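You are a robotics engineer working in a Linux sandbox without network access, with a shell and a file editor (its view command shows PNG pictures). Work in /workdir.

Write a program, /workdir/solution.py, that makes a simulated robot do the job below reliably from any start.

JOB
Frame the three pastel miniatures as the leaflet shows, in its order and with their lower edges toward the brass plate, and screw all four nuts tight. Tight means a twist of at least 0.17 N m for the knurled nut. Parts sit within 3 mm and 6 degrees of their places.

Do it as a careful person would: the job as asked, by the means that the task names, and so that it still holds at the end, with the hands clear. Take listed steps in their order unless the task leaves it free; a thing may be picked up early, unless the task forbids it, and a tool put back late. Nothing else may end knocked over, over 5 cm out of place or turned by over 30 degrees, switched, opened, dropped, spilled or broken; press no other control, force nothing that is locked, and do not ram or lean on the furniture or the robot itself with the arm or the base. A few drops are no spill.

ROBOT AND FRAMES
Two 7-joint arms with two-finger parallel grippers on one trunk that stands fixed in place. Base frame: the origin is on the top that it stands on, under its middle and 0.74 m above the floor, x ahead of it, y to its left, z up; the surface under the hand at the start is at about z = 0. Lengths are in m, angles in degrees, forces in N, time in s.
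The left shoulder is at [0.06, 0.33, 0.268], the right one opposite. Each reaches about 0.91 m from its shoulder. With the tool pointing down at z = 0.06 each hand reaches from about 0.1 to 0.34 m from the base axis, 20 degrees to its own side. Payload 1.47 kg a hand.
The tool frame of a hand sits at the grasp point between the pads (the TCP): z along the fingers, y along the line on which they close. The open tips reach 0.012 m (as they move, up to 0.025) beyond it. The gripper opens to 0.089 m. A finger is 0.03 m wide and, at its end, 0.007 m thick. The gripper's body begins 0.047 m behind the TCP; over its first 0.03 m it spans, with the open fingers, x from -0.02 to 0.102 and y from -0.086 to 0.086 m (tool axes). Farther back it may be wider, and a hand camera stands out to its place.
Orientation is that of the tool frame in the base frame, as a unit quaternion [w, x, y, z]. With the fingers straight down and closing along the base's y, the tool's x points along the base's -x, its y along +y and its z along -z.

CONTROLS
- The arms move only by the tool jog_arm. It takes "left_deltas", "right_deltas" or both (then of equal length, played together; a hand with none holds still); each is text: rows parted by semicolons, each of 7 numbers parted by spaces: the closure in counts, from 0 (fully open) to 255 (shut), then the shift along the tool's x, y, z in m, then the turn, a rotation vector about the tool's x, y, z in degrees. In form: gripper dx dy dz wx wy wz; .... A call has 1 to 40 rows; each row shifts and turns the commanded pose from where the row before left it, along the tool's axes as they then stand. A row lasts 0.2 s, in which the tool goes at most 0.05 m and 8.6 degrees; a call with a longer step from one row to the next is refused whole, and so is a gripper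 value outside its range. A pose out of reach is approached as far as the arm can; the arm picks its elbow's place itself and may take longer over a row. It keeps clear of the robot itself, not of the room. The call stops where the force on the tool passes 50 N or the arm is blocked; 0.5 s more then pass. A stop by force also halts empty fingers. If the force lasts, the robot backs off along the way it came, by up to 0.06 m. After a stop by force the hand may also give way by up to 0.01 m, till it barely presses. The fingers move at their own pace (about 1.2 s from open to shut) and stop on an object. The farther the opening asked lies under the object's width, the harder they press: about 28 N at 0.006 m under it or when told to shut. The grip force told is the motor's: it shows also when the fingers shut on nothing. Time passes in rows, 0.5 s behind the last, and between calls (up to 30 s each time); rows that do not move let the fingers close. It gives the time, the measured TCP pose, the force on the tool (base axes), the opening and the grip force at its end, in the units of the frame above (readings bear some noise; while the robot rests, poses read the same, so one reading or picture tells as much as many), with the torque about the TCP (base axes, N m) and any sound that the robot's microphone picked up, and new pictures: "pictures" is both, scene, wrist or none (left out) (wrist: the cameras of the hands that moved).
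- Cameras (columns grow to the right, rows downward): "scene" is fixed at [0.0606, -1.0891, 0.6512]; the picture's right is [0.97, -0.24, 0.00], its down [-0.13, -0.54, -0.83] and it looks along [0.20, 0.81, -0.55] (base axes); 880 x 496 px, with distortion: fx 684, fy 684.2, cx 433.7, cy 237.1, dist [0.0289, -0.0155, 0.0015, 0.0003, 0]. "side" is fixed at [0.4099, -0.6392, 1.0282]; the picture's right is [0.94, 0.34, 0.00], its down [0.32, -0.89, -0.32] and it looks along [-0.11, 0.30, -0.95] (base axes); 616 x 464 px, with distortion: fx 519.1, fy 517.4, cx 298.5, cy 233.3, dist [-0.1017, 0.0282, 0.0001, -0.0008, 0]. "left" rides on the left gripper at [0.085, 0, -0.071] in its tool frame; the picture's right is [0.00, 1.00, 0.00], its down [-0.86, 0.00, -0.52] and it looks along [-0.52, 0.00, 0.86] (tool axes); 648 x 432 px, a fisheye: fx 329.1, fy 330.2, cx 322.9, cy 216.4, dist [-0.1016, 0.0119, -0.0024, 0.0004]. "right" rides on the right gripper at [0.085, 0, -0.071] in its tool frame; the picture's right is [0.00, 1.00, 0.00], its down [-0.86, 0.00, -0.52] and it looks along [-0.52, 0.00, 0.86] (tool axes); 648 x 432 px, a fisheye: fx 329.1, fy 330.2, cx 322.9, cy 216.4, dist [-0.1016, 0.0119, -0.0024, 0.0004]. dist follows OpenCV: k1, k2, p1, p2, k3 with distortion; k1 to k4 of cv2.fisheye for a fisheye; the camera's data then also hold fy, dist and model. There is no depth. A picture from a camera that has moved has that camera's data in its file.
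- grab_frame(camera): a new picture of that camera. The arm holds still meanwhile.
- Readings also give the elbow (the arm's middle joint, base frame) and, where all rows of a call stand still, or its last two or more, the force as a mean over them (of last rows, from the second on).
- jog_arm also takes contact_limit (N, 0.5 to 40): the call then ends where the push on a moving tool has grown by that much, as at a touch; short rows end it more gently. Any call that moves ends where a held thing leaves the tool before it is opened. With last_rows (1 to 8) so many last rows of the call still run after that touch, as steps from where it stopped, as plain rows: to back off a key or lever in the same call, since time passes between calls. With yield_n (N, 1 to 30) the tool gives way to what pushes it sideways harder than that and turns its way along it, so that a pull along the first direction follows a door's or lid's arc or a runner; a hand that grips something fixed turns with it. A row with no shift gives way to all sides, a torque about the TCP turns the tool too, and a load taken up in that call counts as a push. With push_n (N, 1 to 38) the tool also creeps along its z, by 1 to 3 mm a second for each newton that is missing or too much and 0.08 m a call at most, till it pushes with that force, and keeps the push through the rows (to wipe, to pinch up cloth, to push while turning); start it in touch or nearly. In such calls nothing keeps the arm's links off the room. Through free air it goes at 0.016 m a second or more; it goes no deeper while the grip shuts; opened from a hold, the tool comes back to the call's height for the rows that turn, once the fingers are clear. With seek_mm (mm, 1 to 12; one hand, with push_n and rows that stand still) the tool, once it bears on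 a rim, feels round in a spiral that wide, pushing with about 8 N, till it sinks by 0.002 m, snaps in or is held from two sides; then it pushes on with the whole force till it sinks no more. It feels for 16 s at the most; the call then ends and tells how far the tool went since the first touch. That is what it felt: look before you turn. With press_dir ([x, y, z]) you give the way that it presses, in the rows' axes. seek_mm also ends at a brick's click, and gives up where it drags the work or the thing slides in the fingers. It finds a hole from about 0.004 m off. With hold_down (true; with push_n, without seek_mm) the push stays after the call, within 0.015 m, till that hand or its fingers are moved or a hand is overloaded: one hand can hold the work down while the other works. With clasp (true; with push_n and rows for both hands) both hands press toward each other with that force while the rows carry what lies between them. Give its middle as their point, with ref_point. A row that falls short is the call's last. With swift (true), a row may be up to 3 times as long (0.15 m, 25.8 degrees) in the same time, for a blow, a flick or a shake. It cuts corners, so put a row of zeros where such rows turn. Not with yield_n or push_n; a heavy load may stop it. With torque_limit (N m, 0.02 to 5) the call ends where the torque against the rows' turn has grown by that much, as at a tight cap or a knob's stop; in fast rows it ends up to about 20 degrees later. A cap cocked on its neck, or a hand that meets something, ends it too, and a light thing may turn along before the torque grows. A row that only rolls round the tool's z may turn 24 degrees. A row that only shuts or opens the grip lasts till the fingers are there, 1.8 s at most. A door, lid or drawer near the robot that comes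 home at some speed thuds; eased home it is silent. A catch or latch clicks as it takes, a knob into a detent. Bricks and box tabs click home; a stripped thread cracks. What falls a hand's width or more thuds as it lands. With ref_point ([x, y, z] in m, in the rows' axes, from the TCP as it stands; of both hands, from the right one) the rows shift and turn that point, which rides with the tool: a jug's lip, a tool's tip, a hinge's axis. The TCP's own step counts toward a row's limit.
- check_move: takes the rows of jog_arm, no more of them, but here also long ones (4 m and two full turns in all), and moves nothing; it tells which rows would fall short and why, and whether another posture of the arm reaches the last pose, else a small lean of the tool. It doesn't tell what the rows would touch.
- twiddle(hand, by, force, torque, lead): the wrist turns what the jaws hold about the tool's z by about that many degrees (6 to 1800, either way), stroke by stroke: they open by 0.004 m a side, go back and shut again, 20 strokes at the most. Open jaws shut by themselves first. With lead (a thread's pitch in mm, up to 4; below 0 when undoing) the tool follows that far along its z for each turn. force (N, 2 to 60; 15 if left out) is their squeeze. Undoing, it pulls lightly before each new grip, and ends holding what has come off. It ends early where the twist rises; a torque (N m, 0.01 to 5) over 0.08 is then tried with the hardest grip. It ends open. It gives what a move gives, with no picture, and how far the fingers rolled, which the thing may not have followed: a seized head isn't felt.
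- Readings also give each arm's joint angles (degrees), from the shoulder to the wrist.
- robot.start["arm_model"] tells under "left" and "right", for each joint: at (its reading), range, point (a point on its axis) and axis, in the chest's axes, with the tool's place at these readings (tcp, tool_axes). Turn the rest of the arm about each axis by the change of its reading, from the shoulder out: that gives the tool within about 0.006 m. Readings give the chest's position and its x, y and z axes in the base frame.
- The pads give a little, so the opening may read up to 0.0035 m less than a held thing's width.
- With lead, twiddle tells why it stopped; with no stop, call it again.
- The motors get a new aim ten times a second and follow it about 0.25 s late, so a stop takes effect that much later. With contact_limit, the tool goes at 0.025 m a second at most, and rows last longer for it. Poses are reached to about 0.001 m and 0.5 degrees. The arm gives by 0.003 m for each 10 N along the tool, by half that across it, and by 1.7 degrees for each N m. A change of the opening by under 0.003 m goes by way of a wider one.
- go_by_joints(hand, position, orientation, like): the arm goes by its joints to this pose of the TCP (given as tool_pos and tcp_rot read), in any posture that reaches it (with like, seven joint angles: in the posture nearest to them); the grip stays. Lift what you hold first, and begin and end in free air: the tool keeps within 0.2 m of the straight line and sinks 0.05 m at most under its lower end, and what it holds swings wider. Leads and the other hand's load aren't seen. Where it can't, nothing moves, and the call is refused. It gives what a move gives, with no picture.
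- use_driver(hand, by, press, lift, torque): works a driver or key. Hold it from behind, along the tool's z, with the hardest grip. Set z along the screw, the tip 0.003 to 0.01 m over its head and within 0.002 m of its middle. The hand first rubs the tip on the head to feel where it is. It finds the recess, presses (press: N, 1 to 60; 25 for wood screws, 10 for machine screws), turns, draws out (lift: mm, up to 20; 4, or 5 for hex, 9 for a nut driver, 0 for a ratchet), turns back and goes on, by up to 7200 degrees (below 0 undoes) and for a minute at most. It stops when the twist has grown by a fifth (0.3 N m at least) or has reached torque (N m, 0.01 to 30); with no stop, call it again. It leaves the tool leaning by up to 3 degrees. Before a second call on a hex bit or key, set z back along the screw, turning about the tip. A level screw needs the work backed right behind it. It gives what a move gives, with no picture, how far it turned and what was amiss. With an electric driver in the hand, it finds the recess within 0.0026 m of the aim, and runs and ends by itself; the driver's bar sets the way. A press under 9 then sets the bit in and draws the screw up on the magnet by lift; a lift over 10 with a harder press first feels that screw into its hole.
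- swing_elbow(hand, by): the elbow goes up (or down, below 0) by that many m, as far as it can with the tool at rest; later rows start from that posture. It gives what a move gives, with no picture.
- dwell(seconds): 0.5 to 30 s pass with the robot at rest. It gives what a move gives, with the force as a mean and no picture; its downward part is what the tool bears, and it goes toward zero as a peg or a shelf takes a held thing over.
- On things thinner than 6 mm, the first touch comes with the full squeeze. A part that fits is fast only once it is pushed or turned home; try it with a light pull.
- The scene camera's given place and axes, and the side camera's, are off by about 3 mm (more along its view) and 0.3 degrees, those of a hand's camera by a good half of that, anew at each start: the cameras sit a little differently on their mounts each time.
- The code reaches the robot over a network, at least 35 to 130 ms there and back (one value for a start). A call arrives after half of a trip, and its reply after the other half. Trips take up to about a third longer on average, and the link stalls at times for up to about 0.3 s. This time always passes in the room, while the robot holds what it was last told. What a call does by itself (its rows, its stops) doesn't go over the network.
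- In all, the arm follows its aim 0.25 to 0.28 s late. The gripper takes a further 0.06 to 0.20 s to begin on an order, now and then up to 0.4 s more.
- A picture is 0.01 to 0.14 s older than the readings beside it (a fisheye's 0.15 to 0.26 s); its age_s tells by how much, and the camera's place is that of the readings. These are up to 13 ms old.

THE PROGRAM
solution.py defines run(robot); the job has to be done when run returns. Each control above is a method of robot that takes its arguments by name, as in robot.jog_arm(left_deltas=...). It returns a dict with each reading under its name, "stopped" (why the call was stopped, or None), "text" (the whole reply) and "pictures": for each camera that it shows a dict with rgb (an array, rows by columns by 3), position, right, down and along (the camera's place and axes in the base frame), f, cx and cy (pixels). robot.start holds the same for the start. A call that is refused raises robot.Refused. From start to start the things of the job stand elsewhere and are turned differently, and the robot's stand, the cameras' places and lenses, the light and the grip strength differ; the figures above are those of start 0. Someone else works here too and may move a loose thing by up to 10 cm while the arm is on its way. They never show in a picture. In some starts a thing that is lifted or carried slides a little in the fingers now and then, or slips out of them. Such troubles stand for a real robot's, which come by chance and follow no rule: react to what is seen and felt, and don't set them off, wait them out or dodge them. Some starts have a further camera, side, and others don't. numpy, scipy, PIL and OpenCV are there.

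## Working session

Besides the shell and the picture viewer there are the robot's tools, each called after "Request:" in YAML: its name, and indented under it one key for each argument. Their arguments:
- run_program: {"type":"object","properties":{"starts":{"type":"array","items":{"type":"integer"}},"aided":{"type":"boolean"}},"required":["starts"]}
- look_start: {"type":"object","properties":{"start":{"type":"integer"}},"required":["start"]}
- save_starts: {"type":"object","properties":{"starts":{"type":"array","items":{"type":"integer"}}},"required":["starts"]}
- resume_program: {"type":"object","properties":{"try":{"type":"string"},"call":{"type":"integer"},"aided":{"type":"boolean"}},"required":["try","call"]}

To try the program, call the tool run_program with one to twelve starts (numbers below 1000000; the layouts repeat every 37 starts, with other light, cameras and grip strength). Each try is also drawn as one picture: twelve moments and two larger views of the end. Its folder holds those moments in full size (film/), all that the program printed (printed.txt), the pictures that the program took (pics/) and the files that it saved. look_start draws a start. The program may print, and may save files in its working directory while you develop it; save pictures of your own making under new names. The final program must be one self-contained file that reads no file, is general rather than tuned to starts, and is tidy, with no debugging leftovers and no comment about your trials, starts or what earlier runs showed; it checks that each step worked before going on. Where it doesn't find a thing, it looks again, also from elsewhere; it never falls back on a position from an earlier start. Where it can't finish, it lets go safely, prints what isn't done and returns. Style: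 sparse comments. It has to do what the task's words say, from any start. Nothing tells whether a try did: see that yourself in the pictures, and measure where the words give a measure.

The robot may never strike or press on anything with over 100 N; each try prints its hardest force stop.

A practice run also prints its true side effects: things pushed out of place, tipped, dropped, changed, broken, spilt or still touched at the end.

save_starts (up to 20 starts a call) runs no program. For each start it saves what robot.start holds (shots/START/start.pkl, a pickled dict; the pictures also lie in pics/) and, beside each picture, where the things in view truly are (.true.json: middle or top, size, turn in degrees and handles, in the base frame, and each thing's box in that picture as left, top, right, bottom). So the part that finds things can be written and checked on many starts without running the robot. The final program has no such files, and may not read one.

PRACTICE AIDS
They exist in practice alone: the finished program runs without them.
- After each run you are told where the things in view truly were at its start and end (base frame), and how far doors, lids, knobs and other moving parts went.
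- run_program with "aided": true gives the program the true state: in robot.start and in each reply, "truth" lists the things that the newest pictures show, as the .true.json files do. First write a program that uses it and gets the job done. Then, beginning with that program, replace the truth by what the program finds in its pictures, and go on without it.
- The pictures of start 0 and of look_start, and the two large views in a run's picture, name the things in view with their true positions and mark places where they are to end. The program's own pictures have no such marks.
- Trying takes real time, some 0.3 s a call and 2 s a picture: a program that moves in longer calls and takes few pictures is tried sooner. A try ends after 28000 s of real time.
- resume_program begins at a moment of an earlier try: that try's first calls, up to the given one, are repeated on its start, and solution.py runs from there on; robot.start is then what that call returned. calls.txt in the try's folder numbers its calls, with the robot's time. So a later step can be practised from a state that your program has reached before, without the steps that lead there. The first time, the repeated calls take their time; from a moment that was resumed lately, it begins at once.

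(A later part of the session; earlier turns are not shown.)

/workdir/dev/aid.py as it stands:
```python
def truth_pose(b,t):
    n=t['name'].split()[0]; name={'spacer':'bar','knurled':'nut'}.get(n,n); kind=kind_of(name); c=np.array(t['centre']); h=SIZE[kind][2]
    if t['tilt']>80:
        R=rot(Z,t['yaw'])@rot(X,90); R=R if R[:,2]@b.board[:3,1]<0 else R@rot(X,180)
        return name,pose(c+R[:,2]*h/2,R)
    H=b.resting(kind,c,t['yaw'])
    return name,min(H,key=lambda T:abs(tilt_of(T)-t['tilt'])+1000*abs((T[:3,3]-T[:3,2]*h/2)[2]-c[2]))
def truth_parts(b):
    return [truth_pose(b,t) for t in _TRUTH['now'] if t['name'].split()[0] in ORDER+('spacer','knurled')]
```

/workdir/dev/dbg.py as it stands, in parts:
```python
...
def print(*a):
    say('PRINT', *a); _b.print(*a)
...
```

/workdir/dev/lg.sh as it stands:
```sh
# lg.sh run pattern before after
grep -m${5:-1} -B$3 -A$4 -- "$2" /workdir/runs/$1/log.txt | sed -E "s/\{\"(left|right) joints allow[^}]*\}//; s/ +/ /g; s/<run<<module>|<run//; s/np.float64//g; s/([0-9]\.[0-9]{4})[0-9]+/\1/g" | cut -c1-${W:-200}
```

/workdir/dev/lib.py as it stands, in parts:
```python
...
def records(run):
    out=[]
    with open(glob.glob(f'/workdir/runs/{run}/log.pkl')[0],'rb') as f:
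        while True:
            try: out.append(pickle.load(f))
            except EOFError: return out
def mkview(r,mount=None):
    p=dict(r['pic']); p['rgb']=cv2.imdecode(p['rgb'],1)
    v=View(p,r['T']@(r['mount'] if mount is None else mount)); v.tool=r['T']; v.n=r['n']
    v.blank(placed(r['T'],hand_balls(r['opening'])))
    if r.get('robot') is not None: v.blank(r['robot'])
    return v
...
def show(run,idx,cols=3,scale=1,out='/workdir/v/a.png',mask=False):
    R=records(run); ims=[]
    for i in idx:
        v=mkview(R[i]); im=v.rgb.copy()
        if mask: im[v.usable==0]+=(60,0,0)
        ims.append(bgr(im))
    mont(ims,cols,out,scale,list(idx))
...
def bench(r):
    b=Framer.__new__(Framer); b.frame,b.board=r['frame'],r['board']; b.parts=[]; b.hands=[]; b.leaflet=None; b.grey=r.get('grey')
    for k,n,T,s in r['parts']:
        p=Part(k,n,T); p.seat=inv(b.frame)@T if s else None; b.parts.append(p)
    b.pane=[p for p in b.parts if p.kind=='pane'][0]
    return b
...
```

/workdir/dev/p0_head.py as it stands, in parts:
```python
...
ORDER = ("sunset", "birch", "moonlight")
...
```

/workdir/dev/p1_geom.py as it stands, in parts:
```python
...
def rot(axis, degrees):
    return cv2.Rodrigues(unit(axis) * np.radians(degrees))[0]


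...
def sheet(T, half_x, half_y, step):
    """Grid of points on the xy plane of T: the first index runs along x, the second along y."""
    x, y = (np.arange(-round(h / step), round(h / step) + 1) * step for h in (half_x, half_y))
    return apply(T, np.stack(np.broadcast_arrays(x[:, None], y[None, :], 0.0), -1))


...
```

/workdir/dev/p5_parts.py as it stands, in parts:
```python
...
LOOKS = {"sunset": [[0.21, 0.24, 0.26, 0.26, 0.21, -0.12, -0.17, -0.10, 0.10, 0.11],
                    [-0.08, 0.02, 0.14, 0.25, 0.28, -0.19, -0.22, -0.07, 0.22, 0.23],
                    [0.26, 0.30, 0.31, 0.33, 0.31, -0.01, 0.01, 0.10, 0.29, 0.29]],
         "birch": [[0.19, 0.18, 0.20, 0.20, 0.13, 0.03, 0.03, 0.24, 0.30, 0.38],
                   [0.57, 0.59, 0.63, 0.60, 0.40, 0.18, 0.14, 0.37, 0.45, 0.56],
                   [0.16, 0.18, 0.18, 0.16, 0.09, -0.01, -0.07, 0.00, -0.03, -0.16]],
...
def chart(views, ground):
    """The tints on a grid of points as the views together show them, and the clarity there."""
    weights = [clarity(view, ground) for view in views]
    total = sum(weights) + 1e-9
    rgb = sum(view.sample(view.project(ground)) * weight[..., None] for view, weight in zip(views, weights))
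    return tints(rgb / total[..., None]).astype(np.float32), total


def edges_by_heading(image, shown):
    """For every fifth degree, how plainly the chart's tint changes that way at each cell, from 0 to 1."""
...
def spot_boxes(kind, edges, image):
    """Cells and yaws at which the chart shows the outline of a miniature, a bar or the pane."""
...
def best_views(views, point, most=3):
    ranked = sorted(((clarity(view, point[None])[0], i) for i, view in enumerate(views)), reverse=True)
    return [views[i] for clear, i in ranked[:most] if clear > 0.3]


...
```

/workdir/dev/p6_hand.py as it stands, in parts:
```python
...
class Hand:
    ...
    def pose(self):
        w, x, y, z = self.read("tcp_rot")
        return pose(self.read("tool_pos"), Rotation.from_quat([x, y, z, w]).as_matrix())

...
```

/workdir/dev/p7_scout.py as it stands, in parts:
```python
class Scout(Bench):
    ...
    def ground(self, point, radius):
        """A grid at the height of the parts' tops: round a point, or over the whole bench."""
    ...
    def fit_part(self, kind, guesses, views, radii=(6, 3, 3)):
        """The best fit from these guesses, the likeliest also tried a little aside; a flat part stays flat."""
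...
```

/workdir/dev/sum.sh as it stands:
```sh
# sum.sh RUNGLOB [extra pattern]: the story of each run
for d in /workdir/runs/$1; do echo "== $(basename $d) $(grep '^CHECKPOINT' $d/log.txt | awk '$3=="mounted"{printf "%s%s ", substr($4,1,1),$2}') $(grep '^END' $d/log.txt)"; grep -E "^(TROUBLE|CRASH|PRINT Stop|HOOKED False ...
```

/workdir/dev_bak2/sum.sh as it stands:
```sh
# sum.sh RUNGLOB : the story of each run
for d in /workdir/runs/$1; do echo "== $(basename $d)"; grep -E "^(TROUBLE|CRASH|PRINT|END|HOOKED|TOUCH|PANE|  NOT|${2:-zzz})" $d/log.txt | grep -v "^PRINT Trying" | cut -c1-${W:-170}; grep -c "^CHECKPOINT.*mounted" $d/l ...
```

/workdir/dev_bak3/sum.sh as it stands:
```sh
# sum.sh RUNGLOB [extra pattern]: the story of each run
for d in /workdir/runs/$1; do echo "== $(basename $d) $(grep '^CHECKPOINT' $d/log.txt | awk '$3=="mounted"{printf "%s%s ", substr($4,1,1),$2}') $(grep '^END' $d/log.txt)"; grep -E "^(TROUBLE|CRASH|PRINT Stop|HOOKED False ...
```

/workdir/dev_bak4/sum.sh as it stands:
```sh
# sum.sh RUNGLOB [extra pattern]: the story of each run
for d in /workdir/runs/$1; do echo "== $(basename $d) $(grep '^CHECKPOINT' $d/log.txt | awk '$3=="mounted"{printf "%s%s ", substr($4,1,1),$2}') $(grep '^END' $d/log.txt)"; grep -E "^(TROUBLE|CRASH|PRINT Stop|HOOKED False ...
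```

Request:
run_program:
  starts: [42,48,70,41,64,57]
  aided: true

```text
start 42: the program ran to its end; ended at 1453 s after 582 calls; force stops 0; side effects: none; picture: runs/030_start42/film.png
truly, at the start (base frame, m): sunset miniature middle [0.311, -0.324, 0.011], turned -17.0 degrees; birch miniature middle [0.342, -0.183, 0.016], turned 126.0 degrees; moonlight miniature middle [0.456, -0.36, 0.016], turned 7.0 degrees; spacer bar middle [0.805, -0.407, 0.017], turned -42.0 degrees; spacer bar middle [0.735, -0.401, 0.017], turned -64.0 degrees; acrylic pane middle [0.317, -0.072, 0.04], turned 45.0 degrees; knurled nut middle [0.694, -0.572, 0.018], turned 12.0 degrees; knurled nut middle [0.643, -0.375, 0.018], turned 57.0 degrees; knurled nut middle [0.546, -0.544, 0.008], turned -130.0 degrees; knurled nut middle [0.617, -0.578, 0.018], turned -67.0 degrees; leaflet middle [0.712, -0.088, 0.133], turned -47.0 degrees; frame back middle [0.55, -0.228, 0.03], turned -45.0 degrees; framing work board middle [0.511, -0.267, 0.019], turned -45.0 degrees
truly, at the end (base frame, m): sunset miniature middle [0.498, -0.173, 0.028], turned -45.0 degrees; birch miniature middle [0.549, -0.224, 0.028], turned -45.0 degrees; moonlight miniature middle [0.599, -0.276, 0.028], turned -45.0 degrees; spacer bar middle [0.629, -0.312, 0.031], turned -45.0 degrees; spacer bar middle [0.463, -0.143, 0.031], turned 134.0 degrees; acrylic pane middle [0.545, -0.227, 0.04], turned -46.0 degrees; knurled nut middle [0.494, -0.111, 0.05], turned -11.0 degrees; knurled nut middle [0.43, -0.174, 0.05], turned 36.0 degrees; knurled nut middle [0.661, -0.281, 0.05], turned -102.0 degrees; knurled nut middle [0.597, -0.344, 0.05], turned -91.0 degrees
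Trying again: the fingers met something on their way to the nut.
Trying again: the fingers met something on their way to the nut.
Trying again: the fingers met something on their way to the nut.
Trying again: the fingers met something on their way to the nut.
Trying again: the fingers met something on their way to the nut.
Trying again: the nut is not where it was seen.

start 48: the program ran to its end; ended at 1309 s after 467 calls; force stops 0; side effects: none; picture: runs/030_start48/film.png
truly, at the start (base frame, m): sunset miniature middle [0.295, -0.221, 0.016], turned 101.0 degrees; birch miniature middle [0.38, 0.523, 0.016], turned -137.0 degrees; moonlight miniature middle [0.385, 0.332, 0.016], turned 69.0 degrees; spacer bar middle [0.409, -0.035, 0.017], turned 103.0 degrees; spacer bar middle [0.25, -0.113, 0.017], turned 2.0 degrees; acrylic pane middle [0.373, 0.425, 0.04], turned 0.0 degrees; knurled nut middle [0.292, -0.013, 0.018], turned 167.0 degrees; knurled nut middle [0.181, -0.125, 0.008], turned -83.0 degrees; knurled nut middle [0.209, -0.017, 0.012], turned 90.0 degrees; knurled nut middle [0.198, 0.113, 0.008], turned 118.0 degrees; frame back middle [0.428, 0.15, 0.03], turned -90.0 degrees; framing work board middle [0.373, 0.15, 0.019], turned -90.0 degrees; leaflet middle [0.641, 0.155, 0.133], turned -90.0 degrees
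truly, at the end (base frame, m): sunset miniature middle [0.429, 0.225, 0.028], turned -91.0 degrees; birch miniature middle [0.428, 0.153, 0.028], turned -91.0 degrees; moonlight miniature middle [0.426, 0.082, 0.028], turned -91.0 degrees; spacer bar middle [0.426, 0.272, 0.031], turned 89.0 degrees; spacer bar middle [0.421, 0.035, 0.031], turned -91.0 degrees; acrylic pane middle [0.423, 0.153, 0.04], turned 89.0 degrees; knurled nut middle [0.38, 0.273, 0.05], turned 145.0 degrees; knurled nut middle [0.47, 0.272, 0.05], turned -107.0 degrees; knurled nut middle [0.467, 0.034, 0.05], turned 169.0 degrees; knurled nut middle [0.377, 0.035, 0.05], turned 93.0 degrees
Trying again: the nut slipped out of the fingers.

start 70: the program ran to its end; ended at 1292 s after 428 calls; force stops 0; side effects: none; picture: runs/030_start70/film.png
truly, at the start (base frame, m): sunset miniature middle [0.342, -0.063, 0.016], turned -89.0 degrees; birch miniature middle [0.304, 0.065, 0.016], turned 17.0 degrees; moonlight miniature middle [0.262, 0.425, 0.016], turned 18.0 degrees; spacer bar middle [0.438, 0.06, 0.017], turned -117.0 degrees; spacer bar middle [0.221, -0.026, 0.016], turned 69.0 degrees; acrylic pane middle [0.373, 0.525, 0.04], turned 0.0 degrees; knurled nut middle [0.162, 0.15, 0.008], turned -153.0 degrees; knurled nut middle [0.313, -0.122, 0.018], turned 162.0 degrees; knurled nut middle [0.414, -0.114, 0.018], turned -137.0 degrees; knurled nut middle [0.204, -0.093, 0.008], turned 112.0 degrees; frame back middle [0.428, 0.25, 0.03], turned -90.0 degrees; framing work board middle [0.373, 0.25, 0.019], turned -90.0 degrees; leaflet middle [0.641, 0.188, 0.133], turned -89.0 degrees
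truly, at the end (base frame, m): sunset miniature middle [0.429, 0.323, 0.028], turned -90.0 degrees; birch miniature middle [0.429, 0.251, 0.028], turned -90.0 degrees; moonlight miniature middle [0.428, 0.18, 0.028], turned -90.0 degrees; spacer bar middle [0.425, 0.37, 0.031], turned 90.0 degrees; spacer bar middle [0.423, 0.133, 0.031], turned -90.0 degrees; acrylic pane middle [0.425, 0.25, 0.04], turned 90.0 degrees; knurled nut middle [0.38, 0.37, 0.05], turned -169.0 degrees; knurled nut middle [0.379, 0.132, 0.05], turned 140.0 degrees; knurled nut middle [0.469, 0.132, 0.05], turned -154.0 degrees; knurled nut middle [0.47, 0.37, 0.05], turned 90.0 degrees
Trying again: the birch slipped out of the fingers.

start 41: the program ran to its end; ended at 1734 s after 687 calls; force stops 0; side effects: none; picture: runs/030_start41/film.png
truly, at the start (base frame, m): sunset miniature middle [0.209, -0.291, 0.016], turned -43.0 degrees; birch miniature middle [0.047, -0.488, 0.006], turned 29.0 degrees; moonlight miniature middle [0.201, -0.195, 0.016], turned 108.0 degrees; spacer bar middle [0.067, -0.177, 0.007], turned 155.0 degrees; spacer bar middle [0.242, -0.625, 0.017], turned 53.0 degrees; acrylic pane middle [0.273, 0.025, 0.04], turned 0.0 degrees; knurled nut middle [0.434, -0.515, 0.012], turned -68.0 degrees; knurled nut middle [0.345, -0.454, 0.018], turned 7.0 degrees; knurled nut middle [0.278, -0.536, 0.018], turned 2.0 degrees; knurled nut middle [0.391, -0.572, 0.018], turned -1.0 degrees; leaflet middle [0.551, -0.27, 0.133], turned -89.0 degrees; frame back middle [0.328, -0.25, 0.03], turned -90.0 degrees; framing work board middle [0.273, -0.25, 0.019], turned -90.0 degrees
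truly, at the end (base frame, m): sunset miniature middle [0.328, -0.18, 0.028], turned -90.0 degrees; birch miniature middle [0.329, -0.252, 0.028], turned -89.0 degrees; moonlight miniature middle [0.329, -0.324, 0.028], turned -90.0 degrees; spacer bar middle [0.323, -0.133, 0.031], turned 91.0 degrees; spacer bar middle [0.324, -0.37, 0.031], turned -90.0 degrees; acrylic pane middle [0.323, -0.252, 0.04], turned -90.0 degrees; knurled nut middle [0.369, -0.133, 0.05], turned 104.0 degrees; knurled nut middle [0.279, -0.133, 0.05], turned -17.0 degrees; knurled nut middle [0.37, -0.371, 0.05], turned -17.0 degrees; knurled nut middle [0.28, -0.371, 0.05], turned -20.0 degrees
Trying again: the nut slipped out of the fingers.
Trying again: the nut slipped out of the fingers.
Trying again: the nut slipped out of the fingers.
Trying again: the nut slipped out of the fingers.
Trying again: the nut slipped out of the fingers.

start 64: the program ran to its end; ended at 1357 s after 518 calls; force stops 0; side effects: none; picture: runs/030_start64/film.png
truly, at the start (base frame, m): sunset miniature middle [0.609, -0.583, 0.015], turned -114.0 degrees; birch miniature middle [0.391, -0.267, 0.016], turned -45.0 degrees; moonlight miniature middle [0.413, -0.549, 0.006], turned 49.0 degrees; spacer bar middle [0.745, -0.523, 0.017], turned 46.0 degrees; spacer bar middle [0.59, -0.43, 0.017], turned 78.0 degrees; acrylic pane middle [0.317, -0.072, 0.04], turned 45.0 degrees; knurled nut middle [0.747, -0.344, 0.018], turned -125.0 degrees; knurled nut middle [0.431, -0.416, 0.012], turned -146.0 degrees; knurled nut middle [0.309, -0.3, 0.012], turned -46.0 degrees; knurled nut middle [0.459, -0.476, 0.008], turned 64.0 degrees; leaflet middle [0.688,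 -0.064, 0.133], turned -46.0 degrees; frame back middle [0.55, -0.228, 0.03], turned -45.0 degrees; framing work board middle [0.511, -0.267, 0.019], turned -45.0 degrees
truly, at the end (base frame, m): sunset miniature middle [0.498, -0.176, 0.028], turned -47.0 degrees; birch miniature middle [0.548, -0.227, 0.028], turned -46.0 degrees; moonlight miniature middle [0.598, -0.279, 0.028], turned -46.0 degrees; spacer bar middle [0.627, -0.315, 0.031], turned -46.0 degrees; spacer bar middle [0.463, -0.144, 0.031], turned -47.0 degrees; acrylic pane middle [0.545, -0.229, 0.04], turned -46.0 degrees; knurled nut middle [0.43, -0.175, 0.05], turned -149.0 degrees; knurled nut middle [0.66, -0.285, 0.05], turned -122.0 degrees; knurled nut middle [0.595, -0.347, 0.05], turned -10.0 degrees; knurled nut middle [0.495, -0.113, 0.05], turned 34.0 degrees
Trying again: the nut is not where it was seen.
Trying again: the nut is not where it was seen.

start 57: the program ran to its end; ended at 508 s after 269 calls; force stops 0; side effects: none; picture: runs/030_start57/film.png
truly, at the start (base frame, m): sunset miniature middle [0.214, -0.391, 0.013], turned -2.0 degrees; birch miniature middle [0.289, -0.284, 0.016], turned -50.0 degrees; moonlight miniature middle [0.275, -0.078, 0.016], turned 153.0 degrees; spacer bar middle [0.143, -0.582, 0.007], turned -167.0 degrees; spacer bar middle [0.393, -0.56, 0.017], turned 162.0 degrees; acrylic pane middle [0.373, 0.025, 0.04], turned 0.0 degrees; knurled nut middle [0.464, -0.555, 0.018], turned -54.0 degrees; knurled nut middle [0.213, -0.583, 0.012], turned 41.0 degrees; knurled nut middle [0.483, -0.506, 0.018], turned -151.0 degrees; knurled nut middle [0.236, -0.513, 0.018], turned -70.0 degrees;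 leaflet middle [0.643, -0.242, 0.133], turned -89.0 degrees; frame back middle [0.428, -0.25, 0.03], turned -90.0 degrees; framing work board middle [0.373, -0.25, 0.019], turned -90.0 degrees
truly, at the end (base frame, m): sunset miniature middle [0.432, -0.178, 0.028], turned -90.0 degrees; birch miniature middle [0.432, -0.25, 0.028], turned -90.0 degrees; moonlight miniature middle [0.338, -0.043, 0.016], turned 163.0 degrees; spacer bar middle [0.143, -0.582, 0.007], turned -167.0 degrees; spacer bar middle [0.393, -0.56, 0.017], turned 162.0 degrees; acrylic pane middle [0.373, 0.025, 0.04], turned 0.0 degrees; knurled nut middle [0.464, -0.555, 0.018], turned -54.0 degrees; knurled nut middle [0.213, -0.583, 0.012], turned 41.0 degrees; knurled nut middle [0.483, -0.506, 0.018], turned -151.0 degrees; knurled nut middle [0.236, -0.513, 0.018], turned -70.0 degrees
Trying again: the moonlight is not where it was seen.
Stopped: no loose moonlight is to be seen. Not done: moonlight, bar, bar, pane, nut, nut, nut, nut.
```

```bash
cd /workdir; N=20 sh dev/sum.sh '030*'; grep -v -E '^    ([lr] go_|[lr] jog|[lr] twi)' runs/030_start57/log.txt | sed -n '/MOUNT moonlight/,$p' | sed -E "s/ +/ /g; s/np.float64//g" | cut -c1-150 | grep -v 'view' | head -40; grep -n 'view' runs/030_start57/log.txt | awk '{print $3,$4,$5}' | tail -70 | cut -c1-40 | tr '\n' ';' | cut -c1-1500
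```

```text
== 030_start41 s80 b111 m141 b171 b201 p258 n294 n366 n402 n679  END real 2752s cpu 85s undone []
T lay_down the nut slipped out of the fingers
 @ 321 recover nut
 gauged nut SLID [ 1.74 0. -1.29 0.01 -0.16 -0. ] off [-0.5 -0.2 -1.4] yaw -104/0 tilt 90/91
 @ 434 recover nut
T lay_down the nut slipped out of the fingers
 @ 471 recover nut
T take the nut slipped out of the fingers
 @ 505 recover nut
 @ 545 recover nut
T take the nut slipped out of the fingers
 @ 569 recover nut
T arrive stopped (right hand): the held thing left the tool; the commanded pose is now the measured one
 gauged nut SLID [ 2.39 -0.01 1. 0.05 1.68 0. ] off [ 1.6 -0. -0.3] yaw -0/125 tilt 2/3
 @ 610 recover nut
T take the nut slipped out of the fingers
 @ 634 recover nut
== 030_start42 s80 b119 m149 b179 b209 p260 n305 n492 n544 n580  END real 2410s cpu 67s undone []
T take the fingers met something on their way to the nut
 @ 318 recover nut
T take the fingers met something on their way to the nut
 @ 342 recover nut
T take the fingers met something on their way to the nut
 @ 366 recover nut
T take the fingers met something on their way to the nut
 @ 390 recover nut
T take the fingers met something on their way to the nut
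 @ 414 recover nut
 @ 447 recover nut
T locate the nut is not where it was seen
 @ 499 recover nut
== 030_start48 s81 b111 m141 b171 b201 p257 n293 n393 n429 n465  END real 2129s cpu 54s undone []
 gauged birch SLID [ 0.1 0.39 -2.22 -2.86 0. -0. ] off [ 0.4 0.4 -0.1] yaw -90/-90 tilt 3/3
 @ 324 recover nut
T take the nut slipped out of the fingers
 @ 348 recover nut
== 030_start57 s107 b137  END real 726s cpu 149s undone ['moonlight', 'bar', 'bar', 'pane', 'nut', 'nut', 'nut', 'nut']
 @ 68 recover sunset
T locate the moonlight is not where it was seen
 @ 148 recover moonlight
PRINT Stopped: no loose moonlight is to be seen. Not done: moonlight, bar, bar, pane, nut, nut, nut, nut.
== 030_start64 s79 b119 m149 b179 b209 p260 n296 n372 n458 n516  END real 2329s cpu 61s undone []
 @ 327 recover nut
T take the nut is not where it was seen
 @ 381 recover nut
 gauged nut SLID [ 0.3 -0.01 0.78 -1.63 -6.08 -0. ] off [ 0.8 -0.1 0.2] yaw 0/12 tilt 9/14
 @ 412 recover nut
T locate the nut is not where it was seen
 @ 469 recover nut
== 030_start70 s81 b136 m166 b196 b226 p281 n317 n353 n389 n425  END real 2122s cpu 56s undone []
T insert the birch slipped out of the fingers
 @ 97 recover birch
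MOUNT moonlight
 located moonlight off [ 0.2 0.2 -0.5] yaw 153/153 tilt 0/0
 loose moo[275 -78 16] nut[ 464 -555 18] nut[ 483 -506 18] nut[ 211 -583 13]t90 nut[ 236 -513 18] bar[ 393 -560 17] bar[ 145 -590 7]
TROUBLE in locate the moonlight is not where it was seen
PRINT Trying again: the moonlight is not where it was seen.
CHECKPOINT 148 recover moonlight
 > look_round
 loose nut[ 464 -555 18] nut[ 483 -506 18] nut[ 211 -583 13]t90 nut[ 236 -513 18] bar[ 393 -560 17] bar[ 145 -590 7]
 perched; missing ['moonlight'] []
 > look_round
 loose nut[ 464 -555 18] nut[ 483 -505 18] nut[ 211 -583 13]t90 nut[ 241 -504 25]t92 bar[ 393 -560 17] bar[ 145 -590 7]
 perched; missing ['moonlight'] []
 > look_round
 loose nut[ 464 -555 18] nut[ 483 -505 18] nut[ 211 -583 13]t90 nut[ 241 -504 25]t92 bar[ 393 -560 17] bar[ 145 -590 7]
 perched; missing ['moonlight'] []
 loose nut[ 464 -555 18] nut[ 483 -506 18] nut[ 213 -582 13]t33 nut[ 236 -513 18] bar[ 394 -560 17] bar[ 143 -581 7]
 loose nut[ 464 -555 18] nut[ 483 -506 18] nut[ 212 -583 13]t36 nut[ 236 -513 18] bar[ 393 -559 17] bar[ 143 -582 7]
 perched; missing ['moonlight'] []
 > look_round
 loose nut[ 464 -555 18] nut[ 483 -506 18] nut[ 212 -583 13]t36 nut[ 236 -513 18] bar[ 393 -559 17] bar[ 143 -582 7]
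 perched; missing ['moonlight'] []
PRINT Stopped: no loose moonlight is to be seen. Not done: moonlight, bar, bar, pane, nut, nut, nut, nut.
END real 726s cpu 149s undone ['moonlight', 'bar', 'bar', 'pane', 'nut', 'nut', 'nut', 'nut']
0 l look<look_at<calibrate<survey<run;1 l look<look_at<calibrate<survey<run;2 l look<look_at<calibrate<survey<run;3 l look<look_at<calibrate<survey<run;4 l look<look_at<calibrate<survey<run;5 l look<look_at<<genexpr><tour<survey;6 l look<look_at<<genexpr><tour<survey;7 r look<look_at<calibrate<survey<run;8 r look<look_at<calibrate<survey<run;9 r look<look_at<calibrate<survey<run;10 r look<look_at<calibrate<survey<run;11 r look<look_at<calibrate<survey<run;12 r look<look_at<<genexpr><tour<survey;13 r look<look_at<<genexpr><tour<survey;14 r look<take<mount<assemble;15 r look<take<mount<assemble;16 r look<take<mount<assemble;17 r look<lay_down<mount<assemble;18 r look<look_from<<genexpr><look_round;19 r look<look_from<<genexpr><look_round;20 r look<look_from<<genexpr><look_round;21 r look<take<mount<assemble;22 r look<take<mount<assemble;23 r look<take<mount<assemble;24 r look<line_up<insert<mount;25 r look<line_up<insert<mount;26 r look<look_at<check_seats<insert;27 r look<take<mount<assemble;28 r look<take<mount<assemble;29 r look<take<mount<assemble;30 r look<line_up<insert<mount;31 r look<line_up<insert<mount;32 r look<look_at<check_seats<insert;33 r look<take<mount<assemble;34 r look<take<mount<assemble;35 r look<take<mount<assemble;36 l look<look_from<<genexpr><look_round;37 l look<look_from<<genexpr><look_round;38 l look<look_from<<genexpr><look_round;39 r look<look_from<<genexpr><look_round;40 r look<look_from<<genexpr><look_round;41 r look<look_from<<genexpr><look_round
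```

```bash
cd /workdir/dev && python3 -c "
from lib import *
show('030_start57',(34,35,36,37,38,43),3,0.7)
R=records('030_start57'); print([(t['name'],t['centre'],t['yaw'],t['tilt']) for t in R[37]['truth'] if 'moon' in t['name'] or 'pane' in t['name']])"
```

```text
[('moonlight miniature', [0.338, -0.043, 0.016], 163.0, 0), ('acrylic pane', [0.373, 0.025, 0.04], 0.0, 0)]
```

View /workdir/v/a.png

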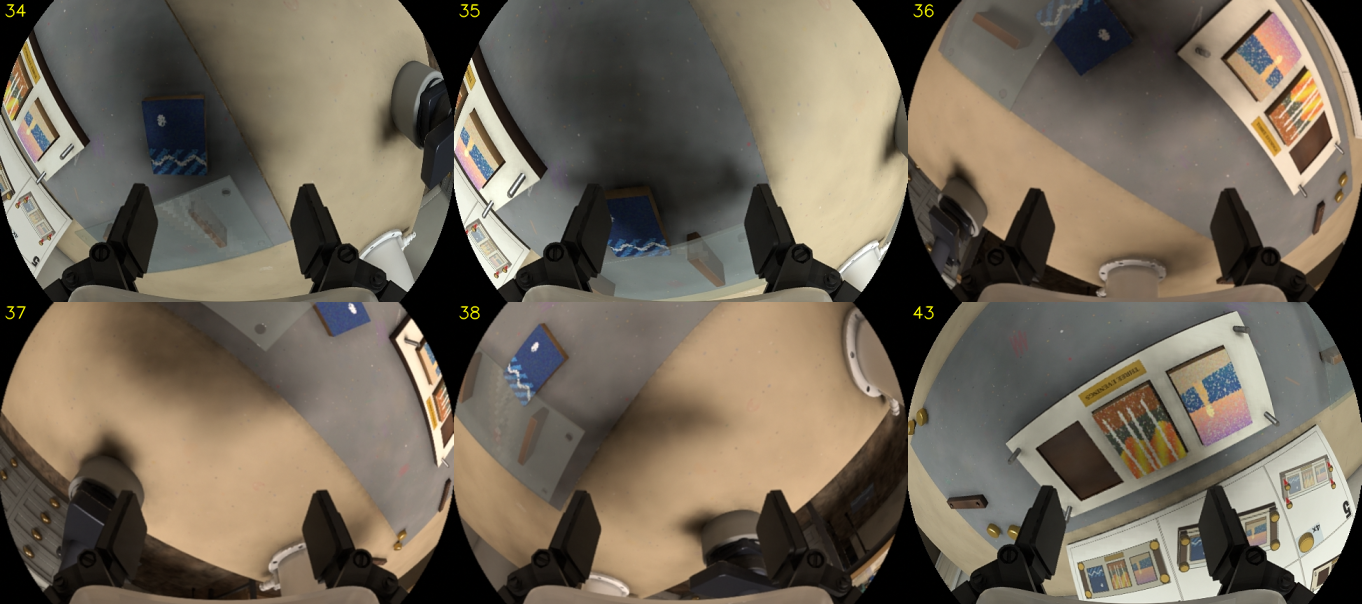

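```bash
cd /workdir/dev && cat > t_d4.py <<'E'
from lib import *
R=records('030_start57')
c=np.array([0.338,-0.043,0.0205])
def nm(views,T,grey):
    image, clear = chart(views, sheet(T @ pose([0, 0.0019, 0]), 0.022, 0.0361, 0.0038)[:, :-1])
    weight = (clear > 1e-6)[..., None] + 1e-9
    bands = (((image - grey) * weight).sum(0) / weight.sum(0)).reshape(10, 2, 3).mean(1)
    seen = (clear > 1e-6).mean(0).reshape(10, 2).min(1) > 0.4
    line, matches = np.vander(np.flatnonzero(seen), 2), []
    for name, turn in itertools.product(ORDER, (0, 180)):
        a, b = ((c - line @ np.linalg.pinv(line) @ c * Z - c.mean(0) * [0.6, 0.6, 0]) / [0.06, 0.1, 0.2]
                for c in (np.array(LOOKS[name]).T[::1 if turn else -1][seen], bands[seen]))
        strength = np.clip((a * b).sum() / (a * a).sum(), 0.6, 1.4)
        matches.append((round(np.sqrt(np.mean((b / strength - a) ** 2)),2), name[:3], turn))
    return seen.sum(),sorted(matches)[:3],bands.T[:,::-1].round(2)
for idx in ((36,37,38),range(45,50),range(50,65),range(len(R)-3,len(R))):
    r=R[idx[0]]; b=bench(r); views=[mkview(R[i]) for i in idx]; V=best_views(views,c)
    T,s=b.fit_part('miniature',[pose(c,rot(Z,163))],V); print([v.n for v in V],s,*nm(V,T,b.grey),sep='\n')
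    g=b.ground(c,0.15); image,clear=chart(views,g); image-=b.grey; e=edges_by_heading(image,clear>1)
    print([((1000*(g[cell]-c)).round(),yaw) for cell,yaw in spot_boxes('miniature',e,image)])
E
python3 t_d4.py | sed 's/np.float64//g'
```

```text
[36, 38]
0.7198911088551998
10
[((1.42), 'moo', 0), ((1.9), 'moo', 180), ((3.37), 'sun', 180)]
[[-0.18 -0.16 -0.15 -0.17 -0.2  -0.18 -0.23 -0.1  -0.09 -0.1 ]
 [-0.52 -0.5  -0.44 -0.52 -0.53 -0.53 -0.42 -0.17 -0.19 -0.21]
 [-1.08 -1.04 -0.96 -1.13 -1.11 -1.06 -0.52  0.01  0.    0.01]]
[(array([-0.,  0.,  2.]), 75)]
[46, 45]
0.7596052280464533
10
[((1.36), 'moo', 0), ((1.56), 'moo', 180), ((2.8), 'sun', 180)]
[[-0.16 -0.18 -0.16 -0.18 -0.14 -0.09 -0.14 -0.1  -0.12 -0.12]
 [-0.48 -0.53 -0.46 -0.51 -0.43 -0.3  -0.29 -0.18 -0.22 -0.23]
 [-0.25 -0.22 -0.11 -0.23 -0.19 -0.08  0.06  0.26  0.15  0.15]]
[(array([-0.,  0.,  2.]), 75), (array([ 0., 82.,  2.]), 90), (array([66., 80.,  2.]), 0), (array([ 96., -96.,   2.]), 10), (array([-54.,  98.,   2.]), 0)]
[52, 56, 50]
0.6578174219327073
10
[((1.97), 'moo', 0), ((2.15), 'moo', 180), ((3.03), 'sun', 180)]
[[-0.15 -0.19 -0.15 -0.17 -0.16 -0.14 -0.14 -0.04 -0.03 -0.05]
 [-0.49 -0.52 -0.45 -0.47 -0.42 -0.39 -0.26 -0.07 -0.07 -0.11]
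 [-1.03 -1.01 -0.93 -1.04 -0.97 -0.9  -0.49 -0.06 -0.03 -0.08]]
[(array([-0.,  0.,  2.]), 75), (array([ 108., -108.,    2.]), 85), (array([  72., -112.,    2.]), 105)]
[67, 66, 65]
0.7255520412984044
10
[((1.3), 'moo', 0), ((1.69), 'moo', 180), ((3.11), 'sun', 180)]
[[-0.17 -0.19 -0.16 -0.18 -0.18 -0.15 -0.2  -0.1  -0.09 -0.12]
 [-0.53 -0.53 -0.47 -0.51 -0.5  -0.46 -0.39 -0.17 -0.17 -0.23]
 [-0.39 -0.36 -0.26 -0.42 -0.44 -0.44 -0.21  0.03 -0.06 -0.15]]
[(array([-0.,  0.,  2.]), 75), (array([-66.,  62.,   2.]), 90), (array([ 92., -94.,   2.]), 5), (array([-6., 60.,  2.]), 0), (array([70., 60.,  2.]), 0)]
```

```bash
cd /workdir; f(){ sed -E "s/\{\"(left|right) joints allow[^}]*\}//; s/ +/ /g; s/np.float64//g" runs/$1/log.txt | grep -v -E '^ (view)' | cut -c1-150; }; f 030_start42 | sed -n '/CHECKPOINT 305/,/CHECKPOINT 447/p' | grep -v -E 'look_from|park|<genexpr>' | head -90
```

```text
CHECKPOINT 305 mounted nut
MOUNT nut
 r jog #306 616s [ 0.4356 -0.1763 0.1309] o0.0381 F [-1.1, 0.2, -0.6] follow<open<reach_for<take
 r go_ #307 619s [ 0.5464 -0.5452 0.1095] o0.0381 F [0.2, -0.2, 0.4] [-22 20 -2 112 1 49 -54] swing<go<reach_for<take
 r jog #310 622s [ 0.573 -0.588 0.1195] o0.0381 F [0.6, 0.1, 0.0] follow<move<sidestep<take
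 located nut off [ 0.2 -0.6 -0. ] yaw -45/-130 tilt 0/0
 loose nut[ 694 -572 18] nut[ 618 -578 18] nut[ 546 -545 8]
 r jog #313 624s [ 0.5737 -0.5878 0.1192] o0.0472 F [1.0, 0.1, 0.5] follow<open<take
 r jog #314 626s [ 0.5471 -0.5441 0.0582] o0.0472 F [-0.2, -0.5, -0.2] follow<move<take
 located nut off [ 0.1 -0.6 0. ] yaw -45/-130 tilt 0/0
 r jog #317 628s [ 0.5458 -0.544 0.0555] o0.0472 F [-0.4, -0.4, 0.3] follow<move<take
 r jog #318 631s [ 0.5471 -0.5455 0.0333] o0.0472 F [-0.1, -0.9, 0.3] TOUCH feel<take<mount
TROUBLE in take the fingers met something on their way to the nut
PRINT Trying again: the fingers met something on their way to the nut.
CHECKPOINT 318 recover nut
 r jog #319 632s [ 0.5463 -0.5445 0.0576] o0.0472 F [0.3, 0.8, 0.0] follow<move<withdraw<empty_hands
 r jog #320 634s [ 0.5465 -0.5439 0.1027] o0.0472 F [0.3, 0.7, 0.1] follow<move<withdraw<empty_hands
 > look_round
 loose nut[ 694 -572 18] nut[ 618 -578 18] nut[ 546 -544 8]
MOUNT nut
 r jog #330 645s [ 0.4693 -0.6273 0.1381] o0.0379 F [0.0, 0.7, 0.0] follow<open<reach_for<take
 r go_ #331 647s [ 0.5464 -0.5447 0.1091] o0.0379 F [-0.1, -0.4, -0.2] [-24 20 0 112 0 49 -84] swing<go<reach_for<take
 r jog #334 649s [ 0.5889 -0.5679 0.1196] o0.0379 F [0.0, 0.2, 1.2] follow<move<sidestep<take
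 located nut off [ 0.1 -0.5 -0. ] yaw -45/-130 tilt 0/0
 loose nut[ 694 -572 18] nut[ 618 -578 18] nut[ 546 -544 8]
 r jog #337 652s [ 0.5897 -0.5673 0.1197] o0.0469 F [0.4, 0.2, 0.3] follow<open<take
 r jog #338 654s [ 0.5459 -0.5455 0.0578] o0.0469 F [0.0, 0.2, 0.6] follow<move<take
 located nut off [ 0.1 -0.7 0. ] yaw -45/-130 tilt 0/0
 r jog #341 656s [ 0.5456 -0.5453 0.0554] o0.0469 F [0.1, 1.1, -0.7] follow<move<take
 r jog #342 659s [ 0.5479 -0.5448 0.0332] o0.0469 F [0.5, -0.4, 1.1] TOUCH feel<take<mount
TROUBLE in take the fingers met something on their way to the nut
PRINT Trying again: the fingers met something on their way to the nut.
CHECKPOINT 342 recover nut
 r jog #343 661s [ 0.5469 -0.5453 0.0552] o0.0469 F [0.7, 0.4, 0.5] follow<move<withdraw<empty_hands
 r jog #344 662s [ 0.5469 -0.5451 0.1015] o0.0469 F [0.3, 0.4, 0.3] follow<move<withdraw<empty_hands
 > look_round
 loose nut[ 694 -572 18] nut[ 618 -578 18] nut[ 546 -544 8]
MOUNT nut
 r jog #354 672s [ 0.4693 -0.6278 0.138 ] o0.0379 F [0.6, -0.1, 0.5] follow<open<reach_for<take
 r go_ #355 676s [ 0.5459 -0.5446 0.1088] o0.0379 F [0.1, -0.1, 0.3] [-22 20 -2 112 1 48 125] swing<go<reach_for<take
 r jog #358 679s [ 0.5218 -0.5005 0.12 ] o0.0379 F [-0.4, -0.2, 0.4] follow<move<sidestep<take
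 located nut off [-0. -0.5 0. ] yaw -45/-130 tilt 0/0
 loose nut[ 680 -569 28]t55 nut[ 618 -578 18] nut[ 546 -544 8]
 r jog #361 682s [ 0.5222 -0.5005 0.1199] o0.0472 F [-0.7, 0.3, 0.1] follow<open<take
 r jog #362 684s [ 0.5471 -0.5451 0.0563] o0.0472 F [0.4, -0.2, 0.1] follow<move<take
 located nut off [-0.1 -0.4 0. ] yaw -45/-130 tilt 0/0
 r jog #365 686s [ 0.5469 -0.5437 0.0547] o0.0472 F [-0.2, -0.6, -0.4] follow<move<take
 r jog #366 689s [ 0.5471 -0.5444 0.0332] o0.0472 F [0.0, 0.1, 0.3] TOUCH feel<take<mount
TROUBLE in take the fingers met something on their way to the nut
PRINT Trying again: the fingers met something on their way to the nut.
CHECKPOINT 366 recover nut
 r jog #367 690s [ 0.5457 -0.5445 0.0562] o0.0472 F [-0.1, 0.1, 0.4] follow<move<withdraw<empty_hands
 r jog #368 692s [ 0.5454 -0.5452 0.1028] o0.0472 F [0.3, 0.0, -0.2] follow<move<withdraw<empty_hands
 > look_round
 loose nut[ 694 -572 18] nut[ 617 -577 18] nut[ 546 -544 8]
MOUNT nut
 r jog #378 711s [ 0.6306 -0.5873 0.1379] o0.0378 F [0.4, -0.6, -0.7] follow<open<reach_for<take
 r go_ #379 713s [ 0.5458 -0.5446 0.1091] o0.0378 F [0.5, 0.3, 0.5] [-23 20 -1 112 1 48 95] swing<go<reach_for<take
 r jog #382 715s [ 0.5017 -0.52 0.1179] o0.0378 F [0.0, 0.4, -0.7] follow<move<sidestep<take
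 located nut off [-0.3 -0.6 0. ] yaw -45/-130 tilt 0/0
 loose nut[ 694 -572 18] nut[ 617 -578 18] nut[ 546 -545 8]
 r jog #385 718s [ 0.502 -0.5203 0.1176] o0.0476 F [-0.8, 0.4, -0.2] follow<open<take
 r jog #386 719s [ 0.5455 -0.5468 0.0581] o0.0476 F [-0.2, 0.1, -0.6] follow<move<take
 located nut off [-0.3 -0.5 0. ] yaw -45/-130 tilt 0/0
 r jog #389 721s [ 0.5452 -0.5465 0.0562] o0.0476 F [0.2, 0.3, -0.4] follow<move<take
 r jog #390 725s [ 0.5473 -0.5445 0.0334] o0.0476 F [-0.1, 0.2, 1.4] TOUCH feel<take<mount
TROUBLE in take the fingers met something on their way to the nut
PRINT Trying again: the fingers met something on their way to the nut.
CHECKPOINT 390 recover nut
 r jog #391 726s [ 0.5459 -0.5441 0.0558] o0.0476 F [-0.9, 0.2, 0.2] follow<move<withdraw<empty_hands
 r jog #392 727s [ 0.5444 -0.5447 0.1025] o0.0476 F [0.2, -0.4, -0.6] follow<move<withdraw<empty_hands
 > look_round
 loose nut[ 694 -572 18] nut[ 617 -578 18] nut[ 546 -545 8]
MOUNT nut
 r jog #402 740s [ 0.5997 -0.5553 0.138 ] o0.0330 F [0.1, -0.1, 0.2] follow<open<reach_for<take
 r go_ #403 743s [ 0.5554 -0.5448 0.1092] o0.0330 F [0.4, 0.1, 0.2] [-22 31 1 92 -6 70 -18] swing<go<reach_for<take
 r jog #406 745s [ 0.5555 -0.5934 0.12 ] o0.0330 F [0.2, 0.5, 0.4] follow<move<sidestep<take
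 located nut off [-0.1 -0.4 0. ] yaw -45/-130 tilt 0/0
 loose nut[ 694 -572 18] nut[ 618 -578 18] nut[ 546 -544 8]
 r jog #409 748s [ 0.5556 -0.5935 0.1204] o0.0379 F [-0.1, -1.0, 0.6] follow<open<take
 r jog #410 750s [ 0.551 -0.5445 0.0597] o0.0379 F [-1.2, 0.4, -0.6] follow<move<take
 located nut off [-0. -0.5 -0. ] yaw -45/-130 tilt 0/0
 r jog #413 752s [ 0.5511 -0.5446 0.0576] o0.0379 F [-1.0, 0.0, -0.8] follow<move<take
 r jog #414 755s [ 0.5437 -0.5445 0.037 ] o0.0382 F [-0.6, 0.4, 0.7] TOUCH feel<take<mount
TROUBLE in take the fingers met something on their way to the nut
PRINT Trying again: the fingers met something on their way to the nut.
CHECKPOINT 414 recover nut
 r jog #415 757s [ 0.5513 -0.5449 0.0603] o0.0380 F [-0.4, -0.5, -0.6] follow<move<withdraw<empty_hands
 r jog #416 758s [ 0.5511 -0.5466 0.1056] o0.0380 F [0.4, 0.0, -0.7] follow<move<withdraw<empty_hands
 > look_round
```

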